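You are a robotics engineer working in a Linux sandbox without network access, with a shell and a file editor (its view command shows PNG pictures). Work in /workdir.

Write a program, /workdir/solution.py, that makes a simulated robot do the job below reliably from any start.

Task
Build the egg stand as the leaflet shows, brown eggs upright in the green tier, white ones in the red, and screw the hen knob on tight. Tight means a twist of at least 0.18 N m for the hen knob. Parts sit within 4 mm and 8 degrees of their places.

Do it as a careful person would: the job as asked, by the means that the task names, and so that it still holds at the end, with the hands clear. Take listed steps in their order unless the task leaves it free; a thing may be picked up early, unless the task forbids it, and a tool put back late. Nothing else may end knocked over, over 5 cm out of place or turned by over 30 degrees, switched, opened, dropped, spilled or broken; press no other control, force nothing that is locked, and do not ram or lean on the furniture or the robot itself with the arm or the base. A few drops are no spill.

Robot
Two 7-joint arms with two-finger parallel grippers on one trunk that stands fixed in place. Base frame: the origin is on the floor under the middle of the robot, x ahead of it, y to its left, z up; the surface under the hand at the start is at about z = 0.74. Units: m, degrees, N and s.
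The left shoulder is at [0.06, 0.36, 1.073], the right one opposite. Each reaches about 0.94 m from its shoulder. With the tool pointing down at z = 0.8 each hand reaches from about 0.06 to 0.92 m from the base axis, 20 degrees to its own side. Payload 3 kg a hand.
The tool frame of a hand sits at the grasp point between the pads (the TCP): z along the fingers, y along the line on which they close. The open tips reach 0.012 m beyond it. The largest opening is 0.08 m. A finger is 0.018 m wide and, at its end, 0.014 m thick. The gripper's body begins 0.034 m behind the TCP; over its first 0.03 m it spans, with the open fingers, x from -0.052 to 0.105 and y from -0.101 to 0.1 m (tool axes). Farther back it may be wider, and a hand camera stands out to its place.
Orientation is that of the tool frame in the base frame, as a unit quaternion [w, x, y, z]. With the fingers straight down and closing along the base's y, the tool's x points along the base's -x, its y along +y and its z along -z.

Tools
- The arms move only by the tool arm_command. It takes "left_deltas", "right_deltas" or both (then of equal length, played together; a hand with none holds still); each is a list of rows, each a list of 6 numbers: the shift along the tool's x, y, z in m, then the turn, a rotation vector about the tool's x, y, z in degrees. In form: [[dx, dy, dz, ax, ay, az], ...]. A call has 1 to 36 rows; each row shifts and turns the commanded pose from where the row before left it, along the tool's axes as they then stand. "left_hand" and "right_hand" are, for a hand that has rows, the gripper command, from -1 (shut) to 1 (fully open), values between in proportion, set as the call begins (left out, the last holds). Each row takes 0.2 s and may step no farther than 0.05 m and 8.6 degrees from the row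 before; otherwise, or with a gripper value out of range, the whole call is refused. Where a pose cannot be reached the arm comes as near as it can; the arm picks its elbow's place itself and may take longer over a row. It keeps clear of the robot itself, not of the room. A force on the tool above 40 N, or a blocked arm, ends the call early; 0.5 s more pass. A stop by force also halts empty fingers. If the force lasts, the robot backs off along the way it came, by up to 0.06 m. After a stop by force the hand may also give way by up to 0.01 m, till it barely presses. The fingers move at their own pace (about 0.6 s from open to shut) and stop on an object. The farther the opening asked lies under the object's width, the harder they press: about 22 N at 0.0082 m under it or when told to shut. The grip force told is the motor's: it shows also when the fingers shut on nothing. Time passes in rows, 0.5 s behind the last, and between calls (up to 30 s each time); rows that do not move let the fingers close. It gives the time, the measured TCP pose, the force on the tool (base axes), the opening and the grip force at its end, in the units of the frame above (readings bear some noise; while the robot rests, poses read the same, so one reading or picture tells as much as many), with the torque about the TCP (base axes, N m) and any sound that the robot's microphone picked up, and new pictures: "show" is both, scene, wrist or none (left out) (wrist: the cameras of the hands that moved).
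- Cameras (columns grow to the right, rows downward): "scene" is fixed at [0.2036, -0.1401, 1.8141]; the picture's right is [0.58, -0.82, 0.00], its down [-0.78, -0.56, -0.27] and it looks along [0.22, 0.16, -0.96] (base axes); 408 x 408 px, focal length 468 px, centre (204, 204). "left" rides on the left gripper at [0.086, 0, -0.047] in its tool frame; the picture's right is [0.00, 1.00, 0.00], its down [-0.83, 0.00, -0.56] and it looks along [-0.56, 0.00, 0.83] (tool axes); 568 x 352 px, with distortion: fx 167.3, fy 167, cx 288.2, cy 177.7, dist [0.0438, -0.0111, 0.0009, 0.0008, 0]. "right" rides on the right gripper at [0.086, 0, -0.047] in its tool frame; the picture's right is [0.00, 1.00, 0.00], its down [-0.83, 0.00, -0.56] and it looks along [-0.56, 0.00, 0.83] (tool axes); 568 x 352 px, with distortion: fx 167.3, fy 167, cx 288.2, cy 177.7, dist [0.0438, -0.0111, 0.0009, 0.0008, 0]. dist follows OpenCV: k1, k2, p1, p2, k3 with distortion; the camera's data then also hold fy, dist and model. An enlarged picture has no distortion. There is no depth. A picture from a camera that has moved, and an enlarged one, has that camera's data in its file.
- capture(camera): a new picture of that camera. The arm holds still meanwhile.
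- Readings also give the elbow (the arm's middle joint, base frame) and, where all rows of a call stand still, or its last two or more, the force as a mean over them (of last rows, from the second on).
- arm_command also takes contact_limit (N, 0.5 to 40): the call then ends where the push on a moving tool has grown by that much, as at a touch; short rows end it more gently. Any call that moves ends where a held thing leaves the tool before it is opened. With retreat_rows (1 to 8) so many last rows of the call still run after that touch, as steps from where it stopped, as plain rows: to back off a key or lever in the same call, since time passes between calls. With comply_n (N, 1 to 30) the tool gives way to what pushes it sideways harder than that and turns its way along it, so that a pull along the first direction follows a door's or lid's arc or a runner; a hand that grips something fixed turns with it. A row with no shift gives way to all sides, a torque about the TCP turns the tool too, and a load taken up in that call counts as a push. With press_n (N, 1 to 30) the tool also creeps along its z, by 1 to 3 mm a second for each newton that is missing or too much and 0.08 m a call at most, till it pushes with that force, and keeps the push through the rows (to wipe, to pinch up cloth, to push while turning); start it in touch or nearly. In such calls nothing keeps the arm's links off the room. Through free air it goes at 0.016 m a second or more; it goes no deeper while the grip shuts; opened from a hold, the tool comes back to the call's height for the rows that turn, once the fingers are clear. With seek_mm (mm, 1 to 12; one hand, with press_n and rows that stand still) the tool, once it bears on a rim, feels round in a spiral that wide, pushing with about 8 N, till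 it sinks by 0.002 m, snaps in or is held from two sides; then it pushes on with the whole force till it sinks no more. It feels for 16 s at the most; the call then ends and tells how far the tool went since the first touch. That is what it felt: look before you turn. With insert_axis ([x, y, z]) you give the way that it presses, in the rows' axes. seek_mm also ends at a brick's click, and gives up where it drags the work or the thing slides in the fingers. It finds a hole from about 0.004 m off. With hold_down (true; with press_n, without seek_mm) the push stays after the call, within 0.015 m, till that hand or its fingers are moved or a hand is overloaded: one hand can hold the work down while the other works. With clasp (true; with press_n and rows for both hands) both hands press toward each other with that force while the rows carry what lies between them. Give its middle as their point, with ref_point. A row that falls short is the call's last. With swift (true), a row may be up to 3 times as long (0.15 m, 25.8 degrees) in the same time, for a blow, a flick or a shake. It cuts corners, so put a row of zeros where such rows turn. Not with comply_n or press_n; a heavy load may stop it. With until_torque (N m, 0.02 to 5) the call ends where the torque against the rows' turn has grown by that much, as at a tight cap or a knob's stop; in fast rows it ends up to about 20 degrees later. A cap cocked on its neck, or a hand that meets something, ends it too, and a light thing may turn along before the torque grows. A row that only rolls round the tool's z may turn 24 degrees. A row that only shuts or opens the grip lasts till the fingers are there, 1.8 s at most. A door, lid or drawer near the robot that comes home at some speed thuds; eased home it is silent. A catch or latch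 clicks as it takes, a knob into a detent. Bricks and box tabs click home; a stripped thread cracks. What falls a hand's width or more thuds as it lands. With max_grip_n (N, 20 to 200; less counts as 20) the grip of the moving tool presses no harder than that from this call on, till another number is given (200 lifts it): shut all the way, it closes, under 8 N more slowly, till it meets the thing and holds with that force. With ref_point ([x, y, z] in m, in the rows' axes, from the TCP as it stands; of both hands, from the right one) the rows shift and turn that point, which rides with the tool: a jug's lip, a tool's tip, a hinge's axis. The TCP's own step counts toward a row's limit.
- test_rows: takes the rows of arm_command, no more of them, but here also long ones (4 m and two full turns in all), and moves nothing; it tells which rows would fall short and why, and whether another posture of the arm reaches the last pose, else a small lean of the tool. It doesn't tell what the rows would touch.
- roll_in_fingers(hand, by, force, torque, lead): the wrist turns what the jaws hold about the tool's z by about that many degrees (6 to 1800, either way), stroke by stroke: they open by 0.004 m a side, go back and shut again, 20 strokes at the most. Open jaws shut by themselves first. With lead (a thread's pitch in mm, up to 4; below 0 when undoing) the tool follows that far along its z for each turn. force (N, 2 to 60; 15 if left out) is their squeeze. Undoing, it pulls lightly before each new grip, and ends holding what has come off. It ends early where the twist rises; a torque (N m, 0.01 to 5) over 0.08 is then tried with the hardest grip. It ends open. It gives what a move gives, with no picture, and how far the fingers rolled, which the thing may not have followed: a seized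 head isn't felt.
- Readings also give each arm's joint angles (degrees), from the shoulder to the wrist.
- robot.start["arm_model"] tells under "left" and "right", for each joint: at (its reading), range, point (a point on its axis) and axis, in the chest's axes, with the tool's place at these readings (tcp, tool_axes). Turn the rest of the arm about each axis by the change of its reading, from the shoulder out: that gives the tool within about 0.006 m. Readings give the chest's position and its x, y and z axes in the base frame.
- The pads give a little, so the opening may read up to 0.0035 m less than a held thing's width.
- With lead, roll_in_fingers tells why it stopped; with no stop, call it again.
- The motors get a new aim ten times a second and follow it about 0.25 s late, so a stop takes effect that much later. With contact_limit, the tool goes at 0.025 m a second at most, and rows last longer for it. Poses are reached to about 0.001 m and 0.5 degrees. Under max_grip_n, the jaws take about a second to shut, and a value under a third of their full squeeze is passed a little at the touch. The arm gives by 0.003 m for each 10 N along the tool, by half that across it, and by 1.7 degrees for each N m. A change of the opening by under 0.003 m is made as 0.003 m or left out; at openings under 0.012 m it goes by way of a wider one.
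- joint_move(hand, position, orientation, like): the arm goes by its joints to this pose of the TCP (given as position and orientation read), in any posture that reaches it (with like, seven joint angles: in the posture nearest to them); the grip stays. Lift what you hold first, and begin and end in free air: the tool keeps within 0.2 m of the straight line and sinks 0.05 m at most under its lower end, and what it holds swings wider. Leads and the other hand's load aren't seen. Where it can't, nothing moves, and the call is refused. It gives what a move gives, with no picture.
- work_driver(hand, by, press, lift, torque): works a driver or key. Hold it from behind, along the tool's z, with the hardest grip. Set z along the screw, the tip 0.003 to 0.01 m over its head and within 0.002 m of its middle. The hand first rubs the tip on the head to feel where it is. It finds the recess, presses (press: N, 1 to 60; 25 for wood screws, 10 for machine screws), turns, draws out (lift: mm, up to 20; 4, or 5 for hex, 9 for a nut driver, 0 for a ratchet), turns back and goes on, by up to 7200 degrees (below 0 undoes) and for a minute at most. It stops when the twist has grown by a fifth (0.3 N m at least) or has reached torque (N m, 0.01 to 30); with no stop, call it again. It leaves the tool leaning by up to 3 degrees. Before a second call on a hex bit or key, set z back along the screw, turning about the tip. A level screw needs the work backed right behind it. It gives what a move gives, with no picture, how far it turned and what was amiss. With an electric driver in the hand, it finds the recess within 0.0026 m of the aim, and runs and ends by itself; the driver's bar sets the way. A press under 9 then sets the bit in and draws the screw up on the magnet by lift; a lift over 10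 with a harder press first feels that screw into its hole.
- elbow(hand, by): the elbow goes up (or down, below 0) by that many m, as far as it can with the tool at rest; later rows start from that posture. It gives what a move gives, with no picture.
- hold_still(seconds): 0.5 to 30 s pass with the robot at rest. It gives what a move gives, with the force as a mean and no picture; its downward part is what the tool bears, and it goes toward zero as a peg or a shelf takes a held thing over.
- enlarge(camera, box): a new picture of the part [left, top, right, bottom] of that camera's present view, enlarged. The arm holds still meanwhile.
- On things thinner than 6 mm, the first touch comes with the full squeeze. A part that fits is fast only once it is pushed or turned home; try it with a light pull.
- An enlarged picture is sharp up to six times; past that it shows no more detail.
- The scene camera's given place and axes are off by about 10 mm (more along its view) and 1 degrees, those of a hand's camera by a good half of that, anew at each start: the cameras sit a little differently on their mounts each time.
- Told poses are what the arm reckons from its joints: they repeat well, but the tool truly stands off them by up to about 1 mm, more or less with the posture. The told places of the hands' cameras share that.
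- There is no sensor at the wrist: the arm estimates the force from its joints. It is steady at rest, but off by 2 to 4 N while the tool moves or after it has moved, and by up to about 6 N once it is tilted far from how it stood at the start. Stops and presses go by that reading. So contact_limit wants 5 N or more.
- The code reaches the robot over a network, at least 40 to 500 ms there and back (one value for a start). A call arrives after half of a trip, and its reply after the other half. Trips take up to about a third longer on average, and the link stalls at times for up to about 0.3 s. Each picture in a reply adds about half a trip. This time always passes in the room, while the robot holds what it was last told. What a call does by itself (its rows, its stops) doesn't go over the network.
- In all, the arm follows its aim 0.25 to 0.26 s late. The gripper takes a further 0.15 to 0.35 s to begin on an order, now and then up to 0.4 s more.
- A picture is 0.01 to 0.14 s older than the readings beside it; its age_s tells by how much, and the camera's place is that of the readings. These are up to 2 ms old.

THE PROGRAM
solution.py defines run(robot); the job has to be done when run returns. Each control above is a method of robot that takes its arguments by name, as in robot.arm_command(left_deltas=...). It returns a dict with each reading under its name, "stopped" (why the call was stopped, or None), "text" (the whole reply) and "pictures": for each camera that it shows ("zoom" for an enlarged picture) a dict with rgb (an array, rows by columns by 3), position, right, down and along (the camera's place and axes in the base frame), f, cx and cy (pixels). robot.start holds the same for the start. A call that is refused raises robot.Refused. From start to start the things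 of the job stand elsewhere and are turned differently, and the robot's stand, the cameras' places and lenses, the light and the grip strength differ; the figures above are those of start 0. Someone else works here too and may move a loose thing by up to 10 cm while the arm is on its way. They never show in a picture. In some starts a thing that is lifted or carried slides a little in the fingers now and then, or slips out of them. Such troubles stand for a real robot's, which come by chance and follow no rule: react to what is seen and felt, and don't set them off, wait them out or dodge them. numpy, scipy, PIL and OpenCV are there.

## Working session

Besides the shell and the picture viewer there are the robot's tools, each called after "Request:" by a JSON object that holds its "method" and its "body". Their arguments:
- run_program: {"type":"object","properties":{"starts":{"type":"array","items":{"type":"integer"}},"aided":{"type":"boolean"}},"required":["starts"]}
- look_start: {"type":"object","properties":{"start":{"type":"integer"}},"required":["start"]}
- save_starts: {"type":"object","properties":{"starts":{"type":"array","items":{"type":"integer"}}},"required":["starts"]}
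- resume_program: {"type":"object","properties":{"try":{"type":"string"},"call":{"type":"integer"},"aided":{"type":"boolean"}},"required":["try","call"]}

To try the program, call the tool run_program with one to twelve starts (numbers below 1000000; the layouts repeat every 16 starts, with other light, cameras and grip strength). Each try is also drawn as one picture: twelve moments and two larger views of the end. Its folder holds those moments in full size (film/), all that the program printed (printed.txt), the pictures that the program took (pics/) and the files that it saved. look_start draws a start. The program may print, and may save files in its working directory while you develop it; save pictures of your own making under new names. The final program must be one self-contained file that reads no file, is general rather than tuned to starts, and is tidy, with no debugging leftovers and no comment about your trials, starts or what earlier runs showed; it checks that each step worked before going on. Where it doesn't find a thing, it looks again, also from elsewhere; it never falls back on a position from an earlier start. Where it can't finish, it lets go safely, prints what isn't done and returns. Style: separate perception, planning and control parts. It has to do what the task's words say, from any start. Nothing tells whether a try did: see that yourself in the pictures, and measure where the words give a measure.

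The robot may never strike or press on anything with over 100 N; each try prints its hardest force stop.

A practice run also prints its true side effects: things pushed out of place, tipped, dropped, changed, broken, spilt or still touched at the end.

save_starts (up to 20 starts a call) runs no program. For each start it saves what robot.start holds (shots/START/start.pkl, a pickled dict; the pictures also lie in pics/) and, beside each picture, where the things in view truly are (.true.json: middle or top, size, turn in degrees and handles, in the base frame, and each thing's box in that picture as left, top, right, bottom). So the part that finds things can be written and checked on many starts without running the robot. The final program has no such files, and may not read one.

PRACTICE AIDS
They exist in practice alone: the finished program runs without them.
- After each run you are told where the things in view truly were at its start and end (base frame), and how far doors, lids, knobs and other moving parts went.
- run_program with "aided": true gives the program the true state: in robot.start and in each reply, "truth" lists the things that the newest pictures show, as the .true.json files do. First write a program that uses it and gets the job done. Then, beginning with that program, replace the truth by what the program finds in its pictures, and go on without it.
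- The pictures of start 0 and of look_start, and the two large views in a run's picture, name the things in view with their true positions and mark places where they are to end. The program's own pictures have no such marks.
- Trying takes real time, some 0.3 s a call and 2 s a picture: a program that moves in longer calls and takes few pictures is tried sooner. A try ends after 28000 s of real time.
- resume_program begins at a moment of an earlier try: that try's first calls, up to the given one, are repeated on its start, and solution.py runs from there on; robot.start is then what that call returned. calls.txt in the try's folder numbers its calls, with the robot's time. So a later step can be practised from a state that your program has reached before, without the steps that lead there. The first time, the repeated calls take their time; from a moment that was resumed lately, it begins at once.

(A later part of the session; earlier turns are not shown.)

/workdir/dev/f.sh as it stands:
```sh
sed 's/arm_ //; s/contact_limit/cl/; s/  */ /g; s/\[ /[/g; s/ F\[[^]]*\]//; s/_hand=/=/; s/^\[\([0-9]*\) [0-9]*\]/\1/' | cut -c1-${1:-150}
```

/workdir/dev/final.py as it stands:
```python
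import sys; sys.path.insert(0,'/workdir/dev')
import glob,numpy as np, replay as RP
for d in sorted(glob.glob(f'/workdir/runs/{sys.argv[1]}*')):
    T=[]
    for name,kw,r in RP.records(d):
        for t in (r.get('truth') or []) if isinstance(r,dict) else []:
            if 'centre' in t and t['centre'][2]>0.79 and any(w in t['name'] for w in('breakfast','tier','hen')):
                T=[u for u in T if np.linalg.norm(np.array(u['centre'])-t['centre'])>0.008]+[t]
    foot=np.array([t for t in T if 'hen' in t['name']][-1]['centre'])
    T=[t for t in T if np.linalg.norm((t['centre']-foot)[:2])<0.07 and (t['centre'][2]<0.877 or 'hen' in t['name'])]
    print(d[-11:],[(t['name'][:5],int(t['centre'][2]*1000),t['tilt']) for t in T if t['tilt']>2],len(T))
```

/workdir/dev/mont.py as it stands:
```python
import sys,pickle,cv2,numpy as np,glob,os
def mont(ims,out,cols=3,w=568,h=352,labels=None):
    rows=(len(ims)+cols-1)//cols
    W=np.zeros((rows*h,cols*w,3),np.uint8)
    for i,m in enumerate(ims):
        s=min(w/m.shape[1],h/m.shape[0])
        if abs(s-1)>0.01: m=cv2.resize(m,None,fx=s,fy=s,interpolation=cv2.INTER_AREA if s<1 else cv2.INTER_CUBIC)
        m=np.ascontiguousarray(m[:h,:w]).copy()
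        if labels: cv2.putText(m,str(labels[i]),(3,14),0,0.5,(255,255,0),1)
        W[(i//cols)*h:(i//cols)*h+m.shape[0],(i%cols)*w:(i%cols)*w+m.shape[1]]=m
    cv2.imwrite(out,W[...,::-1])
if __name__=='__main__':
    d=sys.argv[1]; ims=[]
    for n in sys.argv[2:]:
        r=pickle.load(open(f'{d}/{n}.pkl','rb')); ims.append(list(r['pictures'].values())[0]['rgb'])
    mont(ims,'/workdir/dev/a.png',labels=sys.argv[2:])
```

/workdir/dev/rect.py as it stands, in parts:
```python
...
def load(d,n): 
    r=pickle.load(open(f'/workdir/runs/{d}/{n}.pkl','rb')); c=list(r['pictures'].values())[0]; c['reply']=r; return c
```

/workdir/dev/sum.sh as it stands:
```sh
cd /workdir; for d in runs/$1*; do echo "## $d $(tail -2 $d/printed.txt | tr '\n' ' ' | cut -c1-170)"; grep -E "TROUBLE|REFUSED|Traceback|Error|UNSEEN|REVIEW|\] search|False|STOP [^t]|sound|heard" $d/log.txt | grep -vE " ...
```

```bash
cd /workdir && cat src/*.py > solution.py; bash dev/sum.sh 031 120 16; python dev/final.py 031
```

```text
## runs/031_start128 The egg stand is built and the hen knob is tight. calls 705 clock 1463 real 1796 cpu 165 
130 !!! TROUBLE INJECTED right after the lift
205 !!! TROUBLE INJECTED slide of 25 mm
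243 seated? brown egg False off[-0.3 -0.1 -0.4] egg:b [502 161 809] t5.5 s0.88 ERR[0.1 0.5 0.4] tt5
243 REVIEW brown egg
247 seated? brown egg False off[-0.2 -0.7 -0.2] egg:b [502 160 810] t8.6 s0.73 ERR[0.2 -0. 0.6] tt5
247 reviewed False
339 !!! TROUBLE INJECTED over the goal
342 l cl=5 [531.6 260.4 783.6] w28.6 Tz0.13 STOP the force on the tool passed its limit at 40 N (the readings are from
482 seated? white egg False off[0.6 0.3 -0.8] egg:w [611 158 873] t6.6 s0.81 ERR[1. -0.2 0. ] tt2
482 REVIEW white egg
557 !!! TROUBLE INJECTED over the goal
[695 1448] released twist 0.31
## runs/031_start129 The egg stand is built and the hen knob is tight. calls 804 clock 1702 real 2169 cpu 239 
110 r right=0.12 [666.7 117.4 885.8] w44.9 Tz-0.12 heard: thud
130 !!! TROUBLE the fingers met something on their way down
153 !!! TROUBLE INJECTED right after the lift
225 !!! TROUBLE INJECTED slide of 25 mm
327 l [650.8 239.3 905.9] w0.0 Tz-0.26 STOP the held thing left the tool; the commanded pose is now the measured 
327 !!! TROUBLE the left hand was stopped: stopped in row 4 (left hand): the held thing left the tool; the commanded pos
334 REVIEW long collar
338 reviewed False
357 !!! TROUBLE INJECTED over the goal
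462 seated? white egg False off[-0.7 0.1 -2.1] egg:w [666 169 872] t5.7 s0.86 ERR[-0.3 0.1 -0.3] tt5
462 REVIEW white egg
466 seated? white egg False off[-0.3 -0.3 -2. ] egg:w [666 169 872] t6.1 s0.88 ERR[0.1 -0.3 -0.2] tt5
466 reviewed False
518 REVIEW white egg
524 seated? white egg False off[3.5 1. 0.5] egg:w [673 63 874] t0.4 s0.84 ERR[1.1 2.1 1.3] tt1
524 reviewed False
[795 1687] released twist 0.29
## runs/031_start130 The egg stand is built and the hen knob is tight. calls 813 clock 1935 real 2436 cpu 500 
95 r right=0.12 [559.9 188.8 880.6] w45.1 Tz0.11 heard: thud
114 !!! TROUBLE INJECTED right after the lift
154 confirm False egg:b [461 82 776] t0.0 s0.89 ERR[12.8 -91.7 4. ] tt123
154 !!! TROUBLE the part is not where it was
163 REVIEW brown egg
167 reviewed False
210 !!! TROUBLE INJECTED slide of 25 mm
333 !!! TROUBLE INJECTED over the goal
534 !!! TROUBLE INJECTED over the goal
569 !!! TROUBLE no upper short collar is found that a hand can take
574 REVIEW upper short collar
578 reviewed False
[805 1922] released twist 0.32
## runs/031_start131 The egg stand is built and the hen knob is tight. calls 711 clock 1423 real 1771 cpu 203 
117 !!! TROUBLE INJECTED right after the lift
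189 !!! TROUBLE INJECTED slide of 25 mm
320 !!! TROUBLE INJECTED over the goal
519 !!! TROUBLE INJECTED over the goal
[700 1408] released twist 0.34
31_start128 [] 16
31_start129 [] 16
31_start130 [] 16
31_start131 [] 16
```

```bash
cd /workdir && ls runs | tail -20 && wc -l src/*.py solution.py && sed -n 1,5p runs/031_start128/calls.txt && grep -n "" runs/031_start128/log.txt | sed -n 1,5p
```

```text
028_start125
028_start126
028_start127
029_start132
029_start133
029_start134
029_start135
029_start136
029_start137
029_start138
029_start139
029_start140
029_start141
029_start142
029_start143
030_start137
031_start128
031_start129
031_start130
031_start131
   156 src/00_head.py
   143 src/10_models.py
   316 src/20_perception.py
   470 src/25_finding.py
   538 src/30_planning.py
   145 src/40_control.py
   374 src/50_job.py
  2142 solution.py
  4284 total
1 4.1 s joint_move
2 8.4 s joint_move
3 12.7 s joint_move
4 12.9 s capture
5 15.7 s joint_move
1:[33 67] find_foot foot:d [561 136 827] t0.0 s0.00 ERR[0.4 0.1 0.3] tt0 dyaw-0.6 yaw-21.6
2:[33 67] find_foot foot:d [561 136 828] t0.0 s0.00 ERR[0.3 0.  0.6] tt0 dyaw0.2 yaw-20.8
3:[33 67] surveyed foot:d [561 136 828] t0.0 s0.00 ERR[0.3 0.  0.6] tt0 dyaw0.2 yaw-20.8 cpu7
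4:[33 67] === ADVANCE lower short collar
5:[33 67] search
```

```bash
cd /workdir && cat src/50_job.py
```

```text
# ======================================================================================
# The job
# ======================================================================================

# Where each hand first looks from: position, yaw and lean.
SURVEY = {"right": [((0.40, -0.20, 1.02), 0, 10), ((0.55, -0.25, 1.02), 70, 0), ((0.62, -0.05, 1.03), 0, 25),
                    ((0.52, 0.05, 1.02), -45, 0), ((0.40, 0.10, 1.02), 10, -10)],
          "left": [((0.40, 0.42, 1.02), 0, 10), ((0.55, 0.45, 1.02), -70, 0), ((0.62, 0.25, 1.03), 0, 25),
                   ((0.52, 0.20, 1.02), 70, 0), ((0.42, 0.12, 1.02), 0, -10)]}
SEARCH_GRIDS = ([(x, y) for x in (-0.08, 0.14) for y in (-0.33, -0.11, 0.11, 0.33)],
                [(x, y) for x in (-0.13, 0.03, 0.19) for y in (-0.44, -0.22, 0, 0.22, 0.44)])
OPEN, HOVER = 0.08, 0.06
MOST_MOVES, MOST_TROUBLES, MOST_STROKES = 50, 25, 20
TIGHT = 0.26  # N m, with room to spare over the twist that is asked for.
LAST_PULL = 6  # Degrees that the hand turns on once the hen resists.


def globe(point, radius, height=0.035):
    """Points that span a flattened ball."""
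    return point + np.array([*(about("z", yaw)[:, 0] * radius for yaw in range(0, 360, 45)), UP * height, -UP * height])


class Job:
    """Builds the stand part by part: look, plan, move, check. One hand works while the other waits."""

    def __init__(self, robot):
        self.arms = {hand: Arm(robot, hand) for hand in HANDS}
        self.arm = self.arms["left"]
        self.scene = self.planner = None
        self.load = self.taken_at = self.last_seen = None
        self.unfound, self.tight = 0, False

    # ---- getting about

    def travel(self, goal):
        """Takes the hand, and what it holds, to a pose by way of a safe height."""
        arm = self.arm
        legs = self.planner.way(arm.hand, arm.aim, goal, arm.opening, self.load)
        if not legs:
            raise NoWay(f"no free way for the {arm.hand} hand")
        for leg in legs:
            if self.load:
                arm.go(*leg.path, leg.goal)
            else:
                arm.go(leg.path[0], step=0.04)
                arm.jump(leg.path[-1], leg.joints, leg.path)
                arm.go(leg.goal, step=0.04)

    def use(self, hand):
        if hand != self.arm.hand:
            self.travel(PARKING[self.arm.hand])
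            self.arm = self.arms[hand]

    # ---- looking

    def look(self, point, radius, hand=None, height=0.035):
        """Two enlarged pictures, from different sides, of what lies round a point."""
        hand, tools = self.planner.viewpoints(point, hand or self.arm.hand)
        if not hand:
            return []
        self.use(hand)
        if self.arm.opening < OPEN - 5 * MM:
            self.arm.go(lifted(self.arm.aim, CARRY_HEIGHT))
            self.arm.set_opening(OPEN)
        views = []
        for tool in sorted(tools, key=lambda tool: angle_between(tool, self.arm.aim)):
            with suppress(NoWay):
                self.travel(tool)
                views.append(self.arm.photograph(globe(point, radius, height)))
        return views

    def survey(self):
        """Finds the board, the leaflet and the foot, and learns from them how the cameras sit."""
        views = []
        for arm in self.arms.values():
            arm.go(lifted(arm.aim, 1.08))
            arm.jump(PARKING[arm.hand])
        for hand, stations in SURVEY.items():
            arm = self.arms[hand]
            for position, yaw, lean in stations:
                arm.jump(make_pose(position, tool_down(yaw, lean)))
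                views.append(arm.photograph())
            arm.jump(PARKING[hand])
        self.scene = Scene(views, [self.arms[hand].camera for hand in HANDS])
        self.planner = Planner(self.scene, {hand: arm.chain for hand, arm in self.arms.items()})
        views += [view for hand in HANDS for view in self.look(self.scene.foot.middle, 0.09, hand, 0.1)]
        self.scene.find_foot(views)
        self.scene.calibrate(views, (3, 2, 1))
        self.scene.find_foot(views)

    def inspect(self, thing, hand=None):
        self.scene.update(self.look(thing.middle, thing.shape.radius + 0.04, hand), Floorplan.round(thing.middle, 0.12))

    def search(self):
        """Looks for lacking parts: where one was last seen, then all over the board and round it."""
        scene = self.scene
        points = [] if self.last_seen is None else [self.last_seen]
        for grid in SEARCH_GRIDS:
            tiles = [apply(scene.board.pose, (x, y, 0)) for x, y in grid]
            start = self.arm.aim[:3, 3] if self.last_seen is None else self.last_seen
            points += sorted(tiles, key=lambda tile: np.linalg.norm(tile - start))
        inspected = []
        for point in points:
            if scene.missing:
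                point = np.append(point[:2], TABLE + 0.025)
                scene.update(self.look(point, 0.15), Floorplan.round(point, 0.16))
            for thing in list(scene.loose):
                if thing.score < SURE and thing in scene.loose and np.linalg.norm(thing.middle - point) < 0.16:
                    if all(np.linalg.norm(thing.middle - place) > 0.01 for place in inspected):
                        inspected.append(thing.middle)
                        self.inspect(thing)
        self.last_seen, self.unfound = None, scene.missing

    def review(self, seat):
        self.scene.review(seat, self.look(self.scene.seated(seat).middle, 0.06, height=0.06))

    def check_stand(self, served=None):
        """Looks at the stand, above all at the seat just served, and again more closely at what seems amiss."""
        scene = self.scene
        for radius in (0.1, 0.2, 0.1):
            point = (scene.foot.middle + scene.seated(served).middle) / 2 if served else scene.foot.middle
            views = self.look(point, radius, height=0.1)
            if scene.follow_stand(views):
                break
            scene.find_foot(views)
        else:
            raise Trouble("the stand is not where it was")
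        for seat in scene.doubts(views, served):
            self.review(seat)

    # ---- moving a part

    def reach_down(self, tool, opening):
        """Brings the fingers, with this opening, down to a pose from just above it."""
        self.arm.set_opening(opening)
        self.arm.go(shifted(tool, UP * (HOVER - 0.01)))
        if not self.arm.lower(tool, 8, 2.5 * MM):
            raise Trouble("the fingers met something on their way down")

    def approach(self, plan):
        """Brings the fingers to their place at a part, after a last look from just above. Returns that place."""
        thing = plan.thing
        self.travel(shifted(thing.pose @ plan.grip, UP * HOVER))
        if not self.scene.confirm(thing, self.arm.photograph(globe(thing.middle, thing.shape.radius + 0.015))):
            raise Trouble("the part is not where it was")
        tool = thing.pose @ plan.grip
        self.planner.tried.append(tool)
        self.reach_down(tool, plan.opening)
        return tool

    def take(self, plan):
        arm, thing = self.arm, plan.thing
        self.taken_at = self.approach(plan)
        arm.set_opening(0)
        if not plan.width - 7 * MM < arm.opening < plan.opening - 5 * MM:
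            arm.set_opening(plan.opening)
            raise Trouble("the fingers did not shut on the part")
        self.scene.loose.remove(thing)
        self.load = thing.moved(invert(arm.pose) @ thing.pose)
        arm.go(shifted(arm.aim, UP * 0.03), step=0.01)

    def line_up(self, plan):
        """Carries the part over its goal and sees how it lies in the fingers. Returns the tool pose at the goal."""
        arm, scene, seat, goal = self.arm, self.scene, plan.seat, plan.goal
        on_stand = plan.kind == "to_seat"
        rise = scene.foot.pose[2, 3] + STUD_TOP + 0.012 - goal[2, 3] if on_stand and seat.shape is not EGG else 0.04
        self.travel(shifted(goal @ invert(self.load.pose), UP * rise))
        frame = [globe(arm.pose[:3, 3], 0.035), *([globe(scene.foot.pose[:3, 3], 0.05)] if on_stand else [])]
        view = arm.photograph(np.concatenate(frame))
        load = self.load = scene.find_in_hand(self.load, view)
        if on_stand:
            held, in_seat = [load.moved(arm.pose @ load.pose)], invert(scene.seated(seat).pose) @ goal
            if not scene.follow_stand([view], held):
                raise Trouble("the stand is not where it was")
            goal = scene.seated(seat).pose @ in_seat
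        tool = goal @ invert(load.pose)
        arm.go(shifted(tool, UP * (rise - 0.004)))
        return tool

    def let_go(self, opening, seat=None):
        """Opens the fingers and lifts them off the part, which stays in a seat or loose."""
        arm, load = self.arm, self.load
        part, self.load = load.moved(arm.pose @ load.pose), None
        arm.set_opening(opening)
        if seat:
            self.scene.fill(seat, part)
        else:
            self.scene.loose.append(part)
        arm.go(shifted(arm.aim, UP * HOVER), step=0.015)

    def put(self, plan):
        """Lowers the held part to its goal; if it catches on the way, it is lifted and lined up again."""
        arm, on_post = self.arm, plan.kind == "to_seat" and plan.seat.shape is not EGG
        for _ in range(3):
            tool = self.line_up(plan)
            if on_post and plan.seat.shape is HEN:
                done = self.start_hen(tool)
            elif on_post:
                done = arm.lower(tool, 7, max(3 * MM, self.scene.foot.pose[2, 3] + POST_TOP - 6 * MM - plan.goal[2, 3]))
            else:
                done = arm.lower(shifted(tool, -UP * 1.5 * MM), 5, 7 * MM)
            if arm.opening < plan.width / 2:
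                raise Trouble("the part slipped out")
            if done:
                return self.let_go(plan.opening, plan.seat if plan.kind == "to_seat" else None)
        raise Trouble(f"the {plan.seat.name} does not go down")

    def shove(self, plan):
        shift = plan.goal[:3, 3] - plan.thing.pose[:3, 3]
        tool = self.approach(plan)
        self.arm.move(shifted(tool, shift), step=0.005, contact_limit=10)
        plan.thing.pose = shifted(plan.thing.pose, shift * (1 - 0.01 / np.linalg.norm(shift)))
        back = shifted(self.arm.aim, -0.15 * shift)
        self.arm.go(back, shifted(back, UP * HOVER), step=0.015)

    def advance(self, seat):
        """Makes the next move towards filling a seat."""
        scene = self.scene
        if scene.stack and scene.lacking(seat) > 0 and scene.missing > self.unfound:
            self.review(seat)
            if seat.thing:
                return
        if scene.missing > self.unfound or not scene.like(seat):
            self.search()
        plan = self.planner.decide(seat) if scene.like(seat) else None
        if not plan:
            for thing in scene.like(seat):
                scene.loose.remove(thing)
            raise Trouble(f"no {seat.name} is found that a hand can take")
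        self.last_seen = plan.thing.middle
        self.inspect(plan.thing, plan.hand)
        thing = next((thing for thing in scene.like(plan.thing)
                      if np.linalg.norm(thing.middle - self.last_seen) < 0.015), None)
        if thing and scene.sits(thing, seat):
            return scene.fill(seat, thing)
        plan = thing and self.planner.anew(plan, thing)
        if not plan:
            return
        self.use(plan.hand)
        if plan.kind == "shove":
            return self.shove(plan)
        self.take(plan)
        self.put(plan)
        self.last_seen = plan.goal[:3, 3]
        if plan.kind == "to_seat":
            self.check_stand(seat)

    # ---- the hen

    def start_hen(self, tool):
        """Sets the held hen on the stud and gives it half a turn. Returns whether it went on."""
        arm, entered = self.arm, tool[2, 3] + 10 * MM
        arm.lower(shifted(tool, UP * 6 * MM), 7, 0.02)
        arm.press(6)
        if arm.pose[2, 3] > entered:
            arm.press(8, seek_mm=3)
            arm.aim = arm.pose
        if arm.pose[2, 3] > entered:
            return False
        arm.screw(STROKE, 10, until_torque=0.25)
        return True

    def tighten(self):
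        """Turns the hen down stroke by stroke till the twist is high enough."""
        scene, seat = self.scene, self.scene.seats[-1]
        plan = self.planner.tightening(seat)
        if not plan:
            raise Trouble("no hand can turn the hen")
        self.use(plan.hand)
        arm, on_foot = self.arm, invert(scene.foot.pose) @ plan.goal @ plan.grip
        self.travel(shifted(scene.foot.pose @ on_foot, UP * HOVER))
        if not scene.follow_stand([arm.photograph(globe(scene.foot.middle, 0.1, 0.1))]):
            raise Trouble("the stand is not where it was")
        self.reach_down(scene.foot.pose @ on_foot, plan.opening)
        start, lowest = arm.aim, apply(scene.seated(seat).pose, plan.grip[:3, 3])[2]
        for _ in range(MOST_STROKES):
            self.tight, pull = self.stroke(plan)
            if self.tight or plan.stroke < STROKE:
                break
            start = at_height(shifted(start, GIVE * pull), max(lowest, start[2, 3] - THREAD_PITCH * STROKE / 360))
            arm.go(start @ make_pose(rotation=about("z", STROKE / 2)), start, step_degrees=20)
        arm.go(shifted(arm.aim, UP * HOVER), step=0.015)
        self.check_stand(seat)
        self.tight &= bool(seat.thing) and seat.thing.pose[2, 3] < scene.seated(seat).pose[2, 3] + 2 * MM

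    def stroke(self, plan):
        """Turns the hen by one stroke, or less if it comes tight on the way, and ends open.

        Returns whether it came tight, and how it pulled at the hand: that is towards the stud's true axis.
        """
        arm, start, left, tight, pulls = self.arm, self.arm.aim, plan.stroke, False, []
        while left > 0 and not tight:
            taken_up, _ = arm.set_opening(0)
            if arm.opening < plan.width - 7 * MM:
                raise Trouble("the hen is not between the fingers")
            resists = arm.screw(left, 6, until_torque=0.25)
            left = min(left, plan.stroke - angle_between(start, arm.aim)) - LAST_PULL if resists else 0
            if resists:
                arm.screw(LAST_PULL, 2)
            let_off, twist = arm.set_opening(plan.opening)
            tight = bool(resists) and -twist[2] > TIGHT
            pulls += [taken_up, -let_off]
        return tight, np.mean(pulls, 0)

    # ---- the whole

    def holds(self):
        """Whether a part is still between the fingers. If it is gone, the search will begin under the hand."""
        if self.load and self.arm.opening < 8 * MM:
            self.load, self.last_seen = None, self.arm.pose[:3, 3]
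        return bool(self.load)

    def recover(self):
        """Frees the hand, setting what it holds down where it was taken, and gets clear."""
        arm = self.arm
        arm.aim = arm.pose
        if self.load:
            arm.set_opening(0)
        if self.holds() and (distance(arm.pose, self.taken_at) > 0.035 or angle_between(arm.pose, self.taken_at) > 3):
            self.travel(shifted(self.taken_at, UP * 0.04))
        if self.holds():
            arm.lower(shifted(self.taken_at, -UP * MM), 5, 0.02)
        if self.holds():
            self.let_go(arm.opening + 0.012)
        elif 8 * MM < arm.opening < OPEN - 5 * MM and arm.reading("grip_force") > 8:
            arm.set_opening(arm.opening + 0.012)
        arm.go(lifted(arm.aim, CARRY_HEIGHT), step=0.02)

    def build(self):
        troubles, shaken = 0, False
        for _ in range(MOST_MOVES):
            try:
                if shaken:
                    self.recover()
                    self.check_stand()
                    shaken = False
                seat = next((seat for seat in self.scene.seats if not seat.thing), None)
                if seat:
                    self.advance(seat)
                elif not self.tight:
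                    self.tighten()
                else:
                    return
            except Trouble as trouble:
                print(f"Trying again: {trouble}.")
                troubles, shaken = troubles + 1, True
                if troubles > MOST_TROUBLES:
                    return

    def finish(self):
        """Lets go, takes the hand away and tells what is not done."""
        if self.scene:
            try:
                self.recover()
                self.travel(PARKING[self.arm.hand])
            except Trouble as trouble:
                print(f"The hand could not be cleared: {trouble}.")
        undone = [seat.name for seat in (self.scene.seats if self.scene else leaflet_order()) if not seat.thing]
        if undone or not self.tight:
            print("Not done:", ", ".join([*undone, *([] if self.tight else ["tightening the hen knob"])]))
        else:
            print("The egg stand is built and the hen knob is tight.")


def run(robot):
    job = Job(robot)
    try:
        job.survey()
        job.build()
    except Exception as error:
        print(f"Stopped: {error!r}.")
    job.finish()
```

```bash
cd /workdir && cat src/40_control.py; cat dev/inject.py
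```

```text
# ======================================================================================
# Control
# ======================================================================================

GIVE = 0.25 * MM  # How far hand and stand yield to each newton.


class Trouble(Exception):
    """A step did not go as planned; the job looks again and tries anew."""


class NoWay(Trouble):
    """A hand cannot get to a pose without coming too near something."""


class Refusal(Trouble):
    """The robot refused a call, and nothing moved."""


class Arm:
    """One arm with its gripper and camera. It keeps track of the pose last commanded."""

    def __init__(self, robot, hand):
        self.robot, self.hand = robot, hand
        start = self.reply = robot.start
        chest = make_pose(start["chest position"], np.array(start["chest axes"]).T)
        self.chain = Chain(start["arm_model"][hand], chest)
        self.aim = self.pose
        self.lens = start["pictures"][hand]
        axes = Rotation.from_matrix(np.column_stack([self.lens[name] for name in ("right", "down", "along")]))
        self.camera = Camera(invert(self.pose) @ make_pose(self.lens["position"], axes.as_matrix()))

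    def call(self, control, **arguments):
        try:
            return getattr(self.robot, control)(**arguments)
        except self.robot.Refused as reason:
            raise Refusal(f"{control} was refused ({reason})") from None

    def reading(self, name):
        return np.array(self.reply[f"{self.hand}_{name}"])

    @property
    def pose(self):
        w, x, y, z = self.reading("orientation")
        return make_pose(self.reading("position"), Rotation.from_quat([x, y, z, w]).as_matrix())

    @property
    def opening(self):
        return float(self.reading("gripper_width"))

    @property
    def joints(self):
        return np.radians(self.reading("joint angles"))

    def photograph(self, points=None):
        """A picture from the hand's camera: the whole one, or the part that holds the points, enlarged."""
        if points is None:
            picture = self.call("capture", camera=self.hand)["pictures"][self.hand]
        else:
            lens, size = self.lens, np.array(self.lens["rgb"].shape[1::-1])
            rays = Sight(self.pose @ self.camera.mount, 1.0).project(points)
            rays *= 1 + lens["dist"][0] * np.minimum((rays ** 2).sum(1, keepdims=True), 2)
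            pixels = np.clip(rays * lens["f"] + (lens["cx"], lens["cy"]), 0, size)
            half = size / 2 * np.clip((np.ptp(pixels, axis=0) / size).max(), 0.18, 0.98)
            middle = np.clip((pixels.min(0) + pixels.max(0)) / 2, half, size - half)
            box = [int(value) for value in (*(middle - half), *(middle + half))]
            picture = self.call("enlarge", camera=self.hand, box=box)["pictures"]["zoom"]
        return View(picture, self.camera, self.pose, self.opening)

    def row_to(self, pose):
        """Moves the aim to a pose. Returns that step as a row, in tenths of a millimetre as the robot takes it."""
        step = invert(self.aim) @ pose
        shift, swing = step[:3, 3].round(4), np.degrees(turn_vector(step[:3, :3])).round(2)
        self.aim = self.aim @ make_pose(shift, turn(np.radians(swing)))
        return [*shift.tolist(), *swing.tolist()]

    def command(self, rows, **options):
        self.reply = self.call("arm_command", **{f"{self.hand}_deltas": rows}, **options)
        return self.reply["stopped"]

    def move(self, *waypoints, step=0.03, step_degrees=8.0, **options):
        """Goes straight through the waypoints. Returns why it stopped early, or None."""
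        poses = [self.aim]
        for waypoint in waypoints:
            if distance(poses[-1], waypoint) > 0.1 * MM or angle_between(poses[-1], waypoint) > 0.1:
                poses += between(poses[-1], waypoint, step, step_degrees)
        for first in range(1, len(poses), 36):
            stopped = self.command([self.row_to(pose) for pose in poses[first:first + 36]], **options)
            if not stopped and "out of reach" in self.reply["text"]:
                stopped = "out of reach"
            if stopped:
                self.aim = self.pose
                return stopped
        return None

    def jump(self, pose, joints=None, path=()):
        """Goes by the joints to a pose in free air, in the given posture; if that is refused, along the path."""
        joints = self.chain.solve(pose)[0][0] if joints is None else joints
        x, y, z, w = map(float, Rotation.from_matrix(pose[:3, :3]).as_quat())
        try:
            self.reply = self.call("joint_move", hand=self.hand, position=pose[:3, 3].tolist(),
                                   orientation=[w, x, y, z], like=np.degrees(joints).tolist())
        except Refusal:
            return self.go(*path, pose, step=0.04)
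        self.aim = pose
        if self.reply["stopped"] or distance(self.pose, pose) > 5 * MM:
            self.aim = self.pose
            raise Trouble(f"the {self.hand} arm did not arrive: {self.reply['stopped']}")

    def go(self, *waypoints, **options):
        stopped = self.move(*waypoints, **options)
        if stopped:
            raise Trouble(f"the {self.hand} hand was stopped: {stopped}")

    def lower(self, goal, force, slack):
        """Feels its way down to a pose. Returns whether it came within `slack` of it before it bore on something."""
        last = np.inf
        while self.move(goal, step=0.003, contact_limit=force):
            short = self.pose[2, 3] - goal[2, 3]
            if short < slack or short > last - 3 * MM or self.opening < 3 * MM:
                return short < slack
            last = short
            self.move(shifted(goal, UP * (short + 4 * MM)))
        return True

    def set_opening(self, width):
        """Opens the fingers to a width; with 0, shuts them with the gentlest grip.

        Returns by how much that changed the force and the torque on the hand, which is free of the readings' offsets.
        """
        force, torque = self.reading("wrist_force"), self.reading("ft_torque")
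        self.command([[0.0] * 6], max_grip_n=20, **{f"{self.hand}_hand": float(np.clip(width / 0.04 - 1, -1, 1))})
        return self.reading("wrist_force") - force, self.reading("ft_torque") - torque

    def press(self, force, **options):
        self.command([[0.0] * 6] * 8, press_n=force, **options)
        self.aim = at_height(self.aim, self.pose[2, 3] - GIVE * force)

    def screw(self, degrees, step_degrees, **options):
        """Rolls the hand clockwise and sinks with the thread, or the other way. Returns why it stopped early."""
        poses = [self.aim @ make_pose(UP * THREAD_PITCH * angle / 360, about("z", angle))
                 for angle in np.linspace(0, degrees, int(np.ceil(abs(degrees) / step_degrees)) + 1)[1:]]
        return self.move(*poses, step_degrees=step_degrees + 1, **options)

MOST_TROUBLES = 14
_line_up, _count = Job.line_up, [0]
def _faulty(self, plan):
    _count[0] += 1
    if _count[0] == 2: raise Trouble("INJECTED right after the lift")
    tool = _line_up(self, plan)
    if _count[0] == 5:
        self.taken_at = shifted(self.taken_at, -UP * 0.025)
        raise Trouble("INJECTED slide of 25 mm")
    if _count[0] in (10, 18): raise Trouble("INJECTED over the goal")
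    return tool
Job.line_up = _faulty
```

```bash
cd /workdir && ls runs/031_start128 && grep -n "INJECTED" runs/031_start128/log.txt; grep -nE "^\[3(3[0-9]|4[0-9]|5[0-5]) " runs/031_start128/log.txt | cut -c1-330
```

```text
calls.txt
film
film.png
log.txt
pics
printed.txt
rec.pkl
solution.py
27:[130 337] !!! TROUBLE INJECTED right after the lift
71:[205 477] !!! TROUBLE INJECTED slide of 25 mm
151:[339 716] !!! TROUBLE INJECTED over the goal
287:[557 1113] !!! TROUBLE INJECTED over the goal
145:[331 700] confirm True long_collar:b [530 260 769] t0.0 s0.84 ERR[-0.1  0.2  0.5] tt0
146:[332 703]       arm_ l left_hand=0.12 [529.9 259.9 843.3] w45.0 F[-0.7  0.7 -0.9] Tz0.09 
147:[334 708]       arm_ l contact_limit=8 [529.5 260.2 783.1] w45.0 F[ 0.1 -0.3  0.2] Tz0.00 
148:[335 710]       arm_ l left_hand=-1 [529.7 260.4 783.8] w28.6 F[-0.5  0.6  1.6] Tz-0.03 
149:[338 715] in hand shift[ 0.1 -0.3  0. ] turn0.5 long_collar:b [561 136 938] t0.5 s0.73 ERR[-0.3 -0.2  0.3] tt1
150:[338 715] stand True  s0.00 ERR[-0.  -0.1  0.6] tt0 dyaw0.2 | tier t0.4 tw-2.0
151:[339 716] !!! TROUBLE INJECTED over the goal
152:[339 716] === RECOVER
153:[340 717]       arm_ l left_hand=-1 [560.6 136.  948.3] w28.6 F[-1.3 -0.2 -0.5] Tz0.04 
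154:[342 724]       arm_ l contact_limit=5 [531.6 260.4 783.6] w28.6 F[-0.9 -0.8 -0.3] Tz0.13 STOP  the force on the tool passed its limit at 40 N (the readings are from
155:[343 725]       arm_ l left_hand=0.015 [531.4 260.4 783.6] w40.6 F[-1.  -0.7 -0.2] Tz0.15 
156:[346 730]       arm_ l left_hand=1 [530.7 260.  960.4] w79.6 F[-0.1 -0.1 -1.6] Tz-0.04 
157:[350 735] stand True  s0.00 ERR[-0.1  0.1  0.6] tt0 dyaw0.2 | tier t0.5 tw-2.0
158:[350 735] seated? brown egg True off[ 0.2 -0.  -1.8] egg:b [620 111 808] t0.6 s0.81 ERR[-1.   0.2 -0. ] tt0
159:[350 735] seated? brown egg True off[ 0.4  0.2 -0.5] egg:b [502 161 809] t4.2 s0.81 ERR[-0.8  0.1  0.4] tt2
160:[350 735] seated? brown egg True off[ 0.1 -0.1 -1.5] egg:b [586 195 808] t0.9 s0.79 ERR[-0.2  0.  -0.7] tt1
161:[350 735] seated? brown egg True off[-0.1 -0.1 -0.8] egg:b [536  77 809] t1.4 s0.81 ERR[-1. -0.  0.] tt1
162:[350 735] === ADVANCE long collar
163:[350 735] decide(0s) to_seat l c1.1 w29/45 L0>0 long_collar:b [531.5 260.3 769.3] t0 -> [560.9 136.1 843.8]
164:[354 744] anew(0s) to_seat l c1.1 w29/45 L0>0 long_collar:b [530.9 259.5 769.5] t0 -> [560.9 136.1 843.8] | long_collar:b [531 260 769] t0.0 s0.84 ERR[-0.1 -0.5  0.5] tt0
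```

```bash
cd /workdir && sed -n 325,350p runs/031_start128/calls.txt; cat dev/mk.sh; ls dev; cat dev/f.sh; cat dev/pic.py
```

```text
325 688.5 s joint_move
326 688.7 s enlarge
327 694.0 s joint_move
328 694.2 s enlarge
329 699.6 s joint_move
330 700.5 s arm_command
331 700.7 s enlarge
332 702.8 s arm_command
333 703.7 s arm_command
334 707.7 s arm_command
335 709.9 s arm_command
336 711.4 s arm_command
337 714.7 s arm_command
338 714.9 s enlarge
339 715.9 s arm_command
340 716.7 s arm_command
341 720.5 s arm_command
342 724.1 s arm_command
343 725.4 s arm_command
344 726.8 s arm_command
345 728.7 s arm_command
346 730.1 s arm_command
347 731.9 s joint_move
348 732.1 s enlarge
349 735.2 s joint_move
350 735.4 s enlarge
cd /workdir; cat src/*.py dev/debug.py $1 > solution.py; python -c "import ast;ast.parse(open('solution.py').read())"
a.png
b.png
base.py
cal_cam.pkl
cal_tool.pkl
collect.py
data.py
debug.py
e1.py
ed.py
end029.png
ev_score.py
ev_search.py
f.sh
final.py
hens.pkl
inject.py
lib.py
mc.py
mc1.txt
mk.sh
mkscenes.py
model0.py
mont.py
moves.py
moves2.py
o1.txt
o2.txt
only_search.py
pic.py
rect.py
replay.py
scenesa.pkl
scenesb.pkl
shapefit.py
sheet.py
sheet0.png
sheet1.png
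simplan.py
snap.py
snapto.py
solution_026.py
solution_029.py
sp.sh
src_025
stuck
sum.sh
surveys.py
t0.py
t1.py
t10.py
t11.py
t12.py
t13.py
t14.py
t15.py
t16.py
t17.py
t2.py
t20.py
t21.py
t22.py
t23.py
t24.py
t25.py
t26.py
t27.py
t28.py
t29.py
t3.py
t30.py
t31.py
t32.py
t33.py
t34.py
t35.py
t36.py
t37.py
t38.py
t39.py
t4.py
t40.py
t41.py
t5.py
t6.py
t7.py
t8.py
t9.py
top.py
tq.py
tq2.py
truths.py
sed 's/arm_ //; s/contact_limit/cl/; s/  */ /g; s/\[ /[/g; s/ F\[[^]]*\]//; s/_hand=/=/; s/^\[\([0-9]*\) [0-9]*\]/\1/' | cut -c1-${1:-150}
import sys,glob,cv2
sys.path.insert(0,'/workdir/dev')
from mont import mont
def picmap(k):
    d=glob.glob(f'/workdir/runs/{k}*')[0]
    ns=[int(l.split()[0]) for l in open(d+'/calls.txt') if l.split()[-1] in('capture','enlarge')]
    ps=sorted((p for p in glob.glob(d+'/pics/*.png') if '/000_' not in p),key=lambda p:int(p.split('/')[-1].split('_')[0]))
    return dict(zip(ns,ps))
if __name__=='__main__':
    ims=[];lab=[]
    for a in sys.argv[1:]:
        if '_' in a: M=picmap(a); continue
        n=max(x for x in M if x<=int(a)); ims.append(cv2.imread(M[n])[...,::-1]); lab.append(n)
    mont(ims,'/workdir/dev/a.png',labels=lab,cols=3 if len(ims)>4 else 2)
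```

```bash
cd /workdir && cat dev/debug.py; python - <<'E'
import pickle
r=pickle.load(open('runs/031_start128/rec.pkl','rb'))
print(type(r), len(r))
E
```

```text
# ---------------- development only ----------------
import pickle, time, traceback, zlib, os
np.set_printoptions(precision=1, suppress=True, linewidth=200)
_LOG = open(os.environ.get("REPLAY_LOG", "log.txt"), "w")
_S = {"clock": 0, "n": 0, "truth": None}
_NAMES = {'egg stand foot': FOOT, 'short collar': SHORT_COLLAR, 'long collar': LONG_COLLAR, 'large egg tier': GREEN_TIER,
          'small egg tier': RED_TIER, 'breakfast egg': EGG, 'hen knob': HEN}
def log(*a):
    print(f"[{_S['n']} {_S['clock']:.0f}]", *a, file=_LOG, flush=True)
def _nm(t): return [k for k, v in globals().items() if v is t.shape and k.isupper()][0].lower() + ":" + t.colour[:1]
def _vs(t, pose=None):
    if pose is not None: t = t.moved(pose)
    s = f"{_nm(t)} {(t.middle * 1000).round().astype(int)} t{tilt(t.pose):.1f} s{t.score:.2f}"
    T = [x for x in _S["truth"] or [] if _NAMES.get(x["name"]) is t.shape]
    if T:
        x = min(T, key=lambda x: np.linalg.norm(x["centre"] - t.middle))
        s += f" ERR{(t.middle - x['centre']) * 1000} tt{x['tilt']}"
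        if t.shape in (FOOT, *TIERS): s += f" dyaw{(heading(t.pose) - x['yaw'] + 45) % 90 - 45:.1f}"
    return s
class Recorder:
    def __init__(self, robot):
        self._r, self.start, self.Refused = robot, robot.start, robot.Refused
        self._f = None if "REPLAY_LOG" in os.environ else open("rec.pkl", "wb")
        self._save(("start", {}, robot.start))
    def _save(self, rec):
        if self._f:
            name, kw, r = rec
            if name != "start" and isinstance(r, dict) and r.get("pictures"):
                r = {**r, "pictures": {k: {**p, "rgb": None} for k, p in r["pictures"].items()}}
            pickle.dump(zlib.compress(pickle.dumps((name, kw, r)), 1), self._f); self._f.flush()
    def __getattr__(self, name):
        def call(**kw):
            _S["n"] += 1
            try:
                r = getattr(self._r, name)(**kw)
            except self.Refused as e:
                self._save((name, kw, str(e))); log("  REFUSED", name, e); raise
            self._save((name, kw, r))
            _S["clock"] = r.get("clock", _S["clock"])
            if r.get("truth") and r.get("pictures"): _S["truth"] = r["truth"]
            h = kw.get("hand") or ("left" if "left_deltas" in kw else "right")
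            opts = {k: v for k, v in kw.items() if k not in ("left_deltas", "right_deltas", "position", "orientation", "like", "hand", "max_grip_n")}
            sound = [l for l in r["text"].splitlines() if "sound" in l.lower() or "heard" in l.lower()]
            if f"{h}_position" in r and (opts or r["stopped"] or sound):
                log("     ", name[:4], h[0], " ".join(f"{k}={v:.2g}" if isinstance(v, float) else f"{k}={v}" for k, v in opts.items()), np.array(r[f"{h}_position"]) * 1000,
                    f"w{r[f'{h}_gripper_width'] * 1000:.1f} F{np.array(r[f'{h}_wrist_force'])} Tz{r[f'{h}_ft_torque'][2]:.2f}", ("STOP " + ("touch" if "as much as was asked" in r["stopped"] else r["stopped"].split(":", 1)[-1][:70])) if r["stopped"] else "", *sound)
            return r
        return call
def _wrap(cls, name, before=None, after=None):
    f = getattr(cls, name)
    def g(self, *a, **k):
        if before: before(self, *a, **k)
        t = time.process_time()
        r = f(self, *a, **k)
        _S["dt"] = time.process_time() - t
        if after: after(self, r, *a, **k)
        return r
    setattr(cls, name, g)
def _desc(p):
    return p and f"{p.kind} {p.hand[0]} c{p.cost:.1f} w{p.width*1000:.0f}/{p.opening*1000:.0f} L{lean_of(p.thing.pose@p.grip):.0f}>{lean_of(p.goal@p.grip):.0f} {_nm(p.thing)} {p.thing.middle*1000} t{tilt(p.thing.pose):.0f} -> {p.goal[:3,3]*1000}"
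_wrap(Job, "advance", lambda s, seat: log("=== ADVANCE", seat.name))
_wrap(Job, "search", lambda s: log("search"), lambda s, r: log("missing", s.scene.missing, [f"{_nm(t)} {t.score:.2f}" for t in s.scene.loose if t.score < 0.7]))
_wrap(Job, "survey", None, lambda s, r: log("surveyed", _vs(s.scene.foot), f"yaw{heading(s.scene.foot.pose):.1f} cpu{_S['dt']:.0f}"))
_wrap(Planner, "decide", None, lambda s, r, seat: log(f"decide({_S['dt']:.0f}s)", _desc(r)))
_wrap(Planner, "anew", None, lambda s, r, p, t: log(f"anew({_S['dt']:.0f}s)", _desc(r), "|", _vs(t)))
_wrap(Scene, "confirm", None, lambda s, r, t, *a: log("confirm", r, _vs(t)))
_wrap(Scene, "find_in_hand", None, lambda s, r, load, v: log("in hand", r and f"{'UNSEEN ' * (r is load)}shift{(r.middle - load.middle) * 1000} turn{angle_between(r.pose, load.pose):.1f} " + _vs(r, v.tool @ r.pose)))
_wrap(Scene, "follow_stand", None, lambda s, r, *a, **k: log("stand", r, _vs(s.foot).split("]", 1)[1][5:], *[f"| tier t{tilt(t.pose):.1f} tw{heading(invert(s.foot.pose) @ t.pose):.1f}" for t in s.stack if t.shape in TIERS]))
_wrap(Scene, "find_foot", None, lambda s, r, *a, **k: log("find_foot", _vs(s.foot), f"yaw{heading(s.foot.pose):.1f}"))
_wrap(Scene, "look_for_seated", None, lambda s, r, seat, v: log("seated?", seat.name, r and f"{s.sits(r, seat)} off{(r.middle - s.seated(seat).middle) * 1000} " + _vs(r)))
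_wrap(Job, "tighten", lambda s: log("=== TIGHTEN"), lambda s, r: log("tight", s.tight))
_wrap(Job, "review", lambda s, seat: log("REVIEW", seat.name), lambda s, r, seat: log("reviewed", bool(seat.thing)))
_wrap(Job, "stroke", None, lambda s, r, p: log("stroke", r[0], r[1]))
_wrap(Arm, "set_opening", None, lambda s, r, w: w == TURNING_OPENING and log(f"released twist {-r[1][2]:.2f}"))
_wrap(Job, "recover", lambda s: log("=== RECOVER"))
def _logged(f):
    def g(self):
        try: return f(self)
        except Exception:
            log(traceback.format_exc()); raise
    return g
Job.survey, Job.build = _logged(Job.survey), _logged(Job.build)
_init = Trouble.__init__
def _tinit(self, *a):
    log("!!! TROUBLE", *a); _init(self, *a)
Trouble.__init__ = _tinit
MOST_TROUBLES = 8
_run = run
def run(robot):
    t = time.time()
    try:
        _run(Recorder(robot))
    except Exception:
        log(traceback.format_exc()); raise
    finally:
        print(f"calls {_S['n']} clock {_S['clock']:.0f} real {time.time() - t:.0f} cpu {time.process_time():.0f}")
<class 'bytes'> 1270216
```

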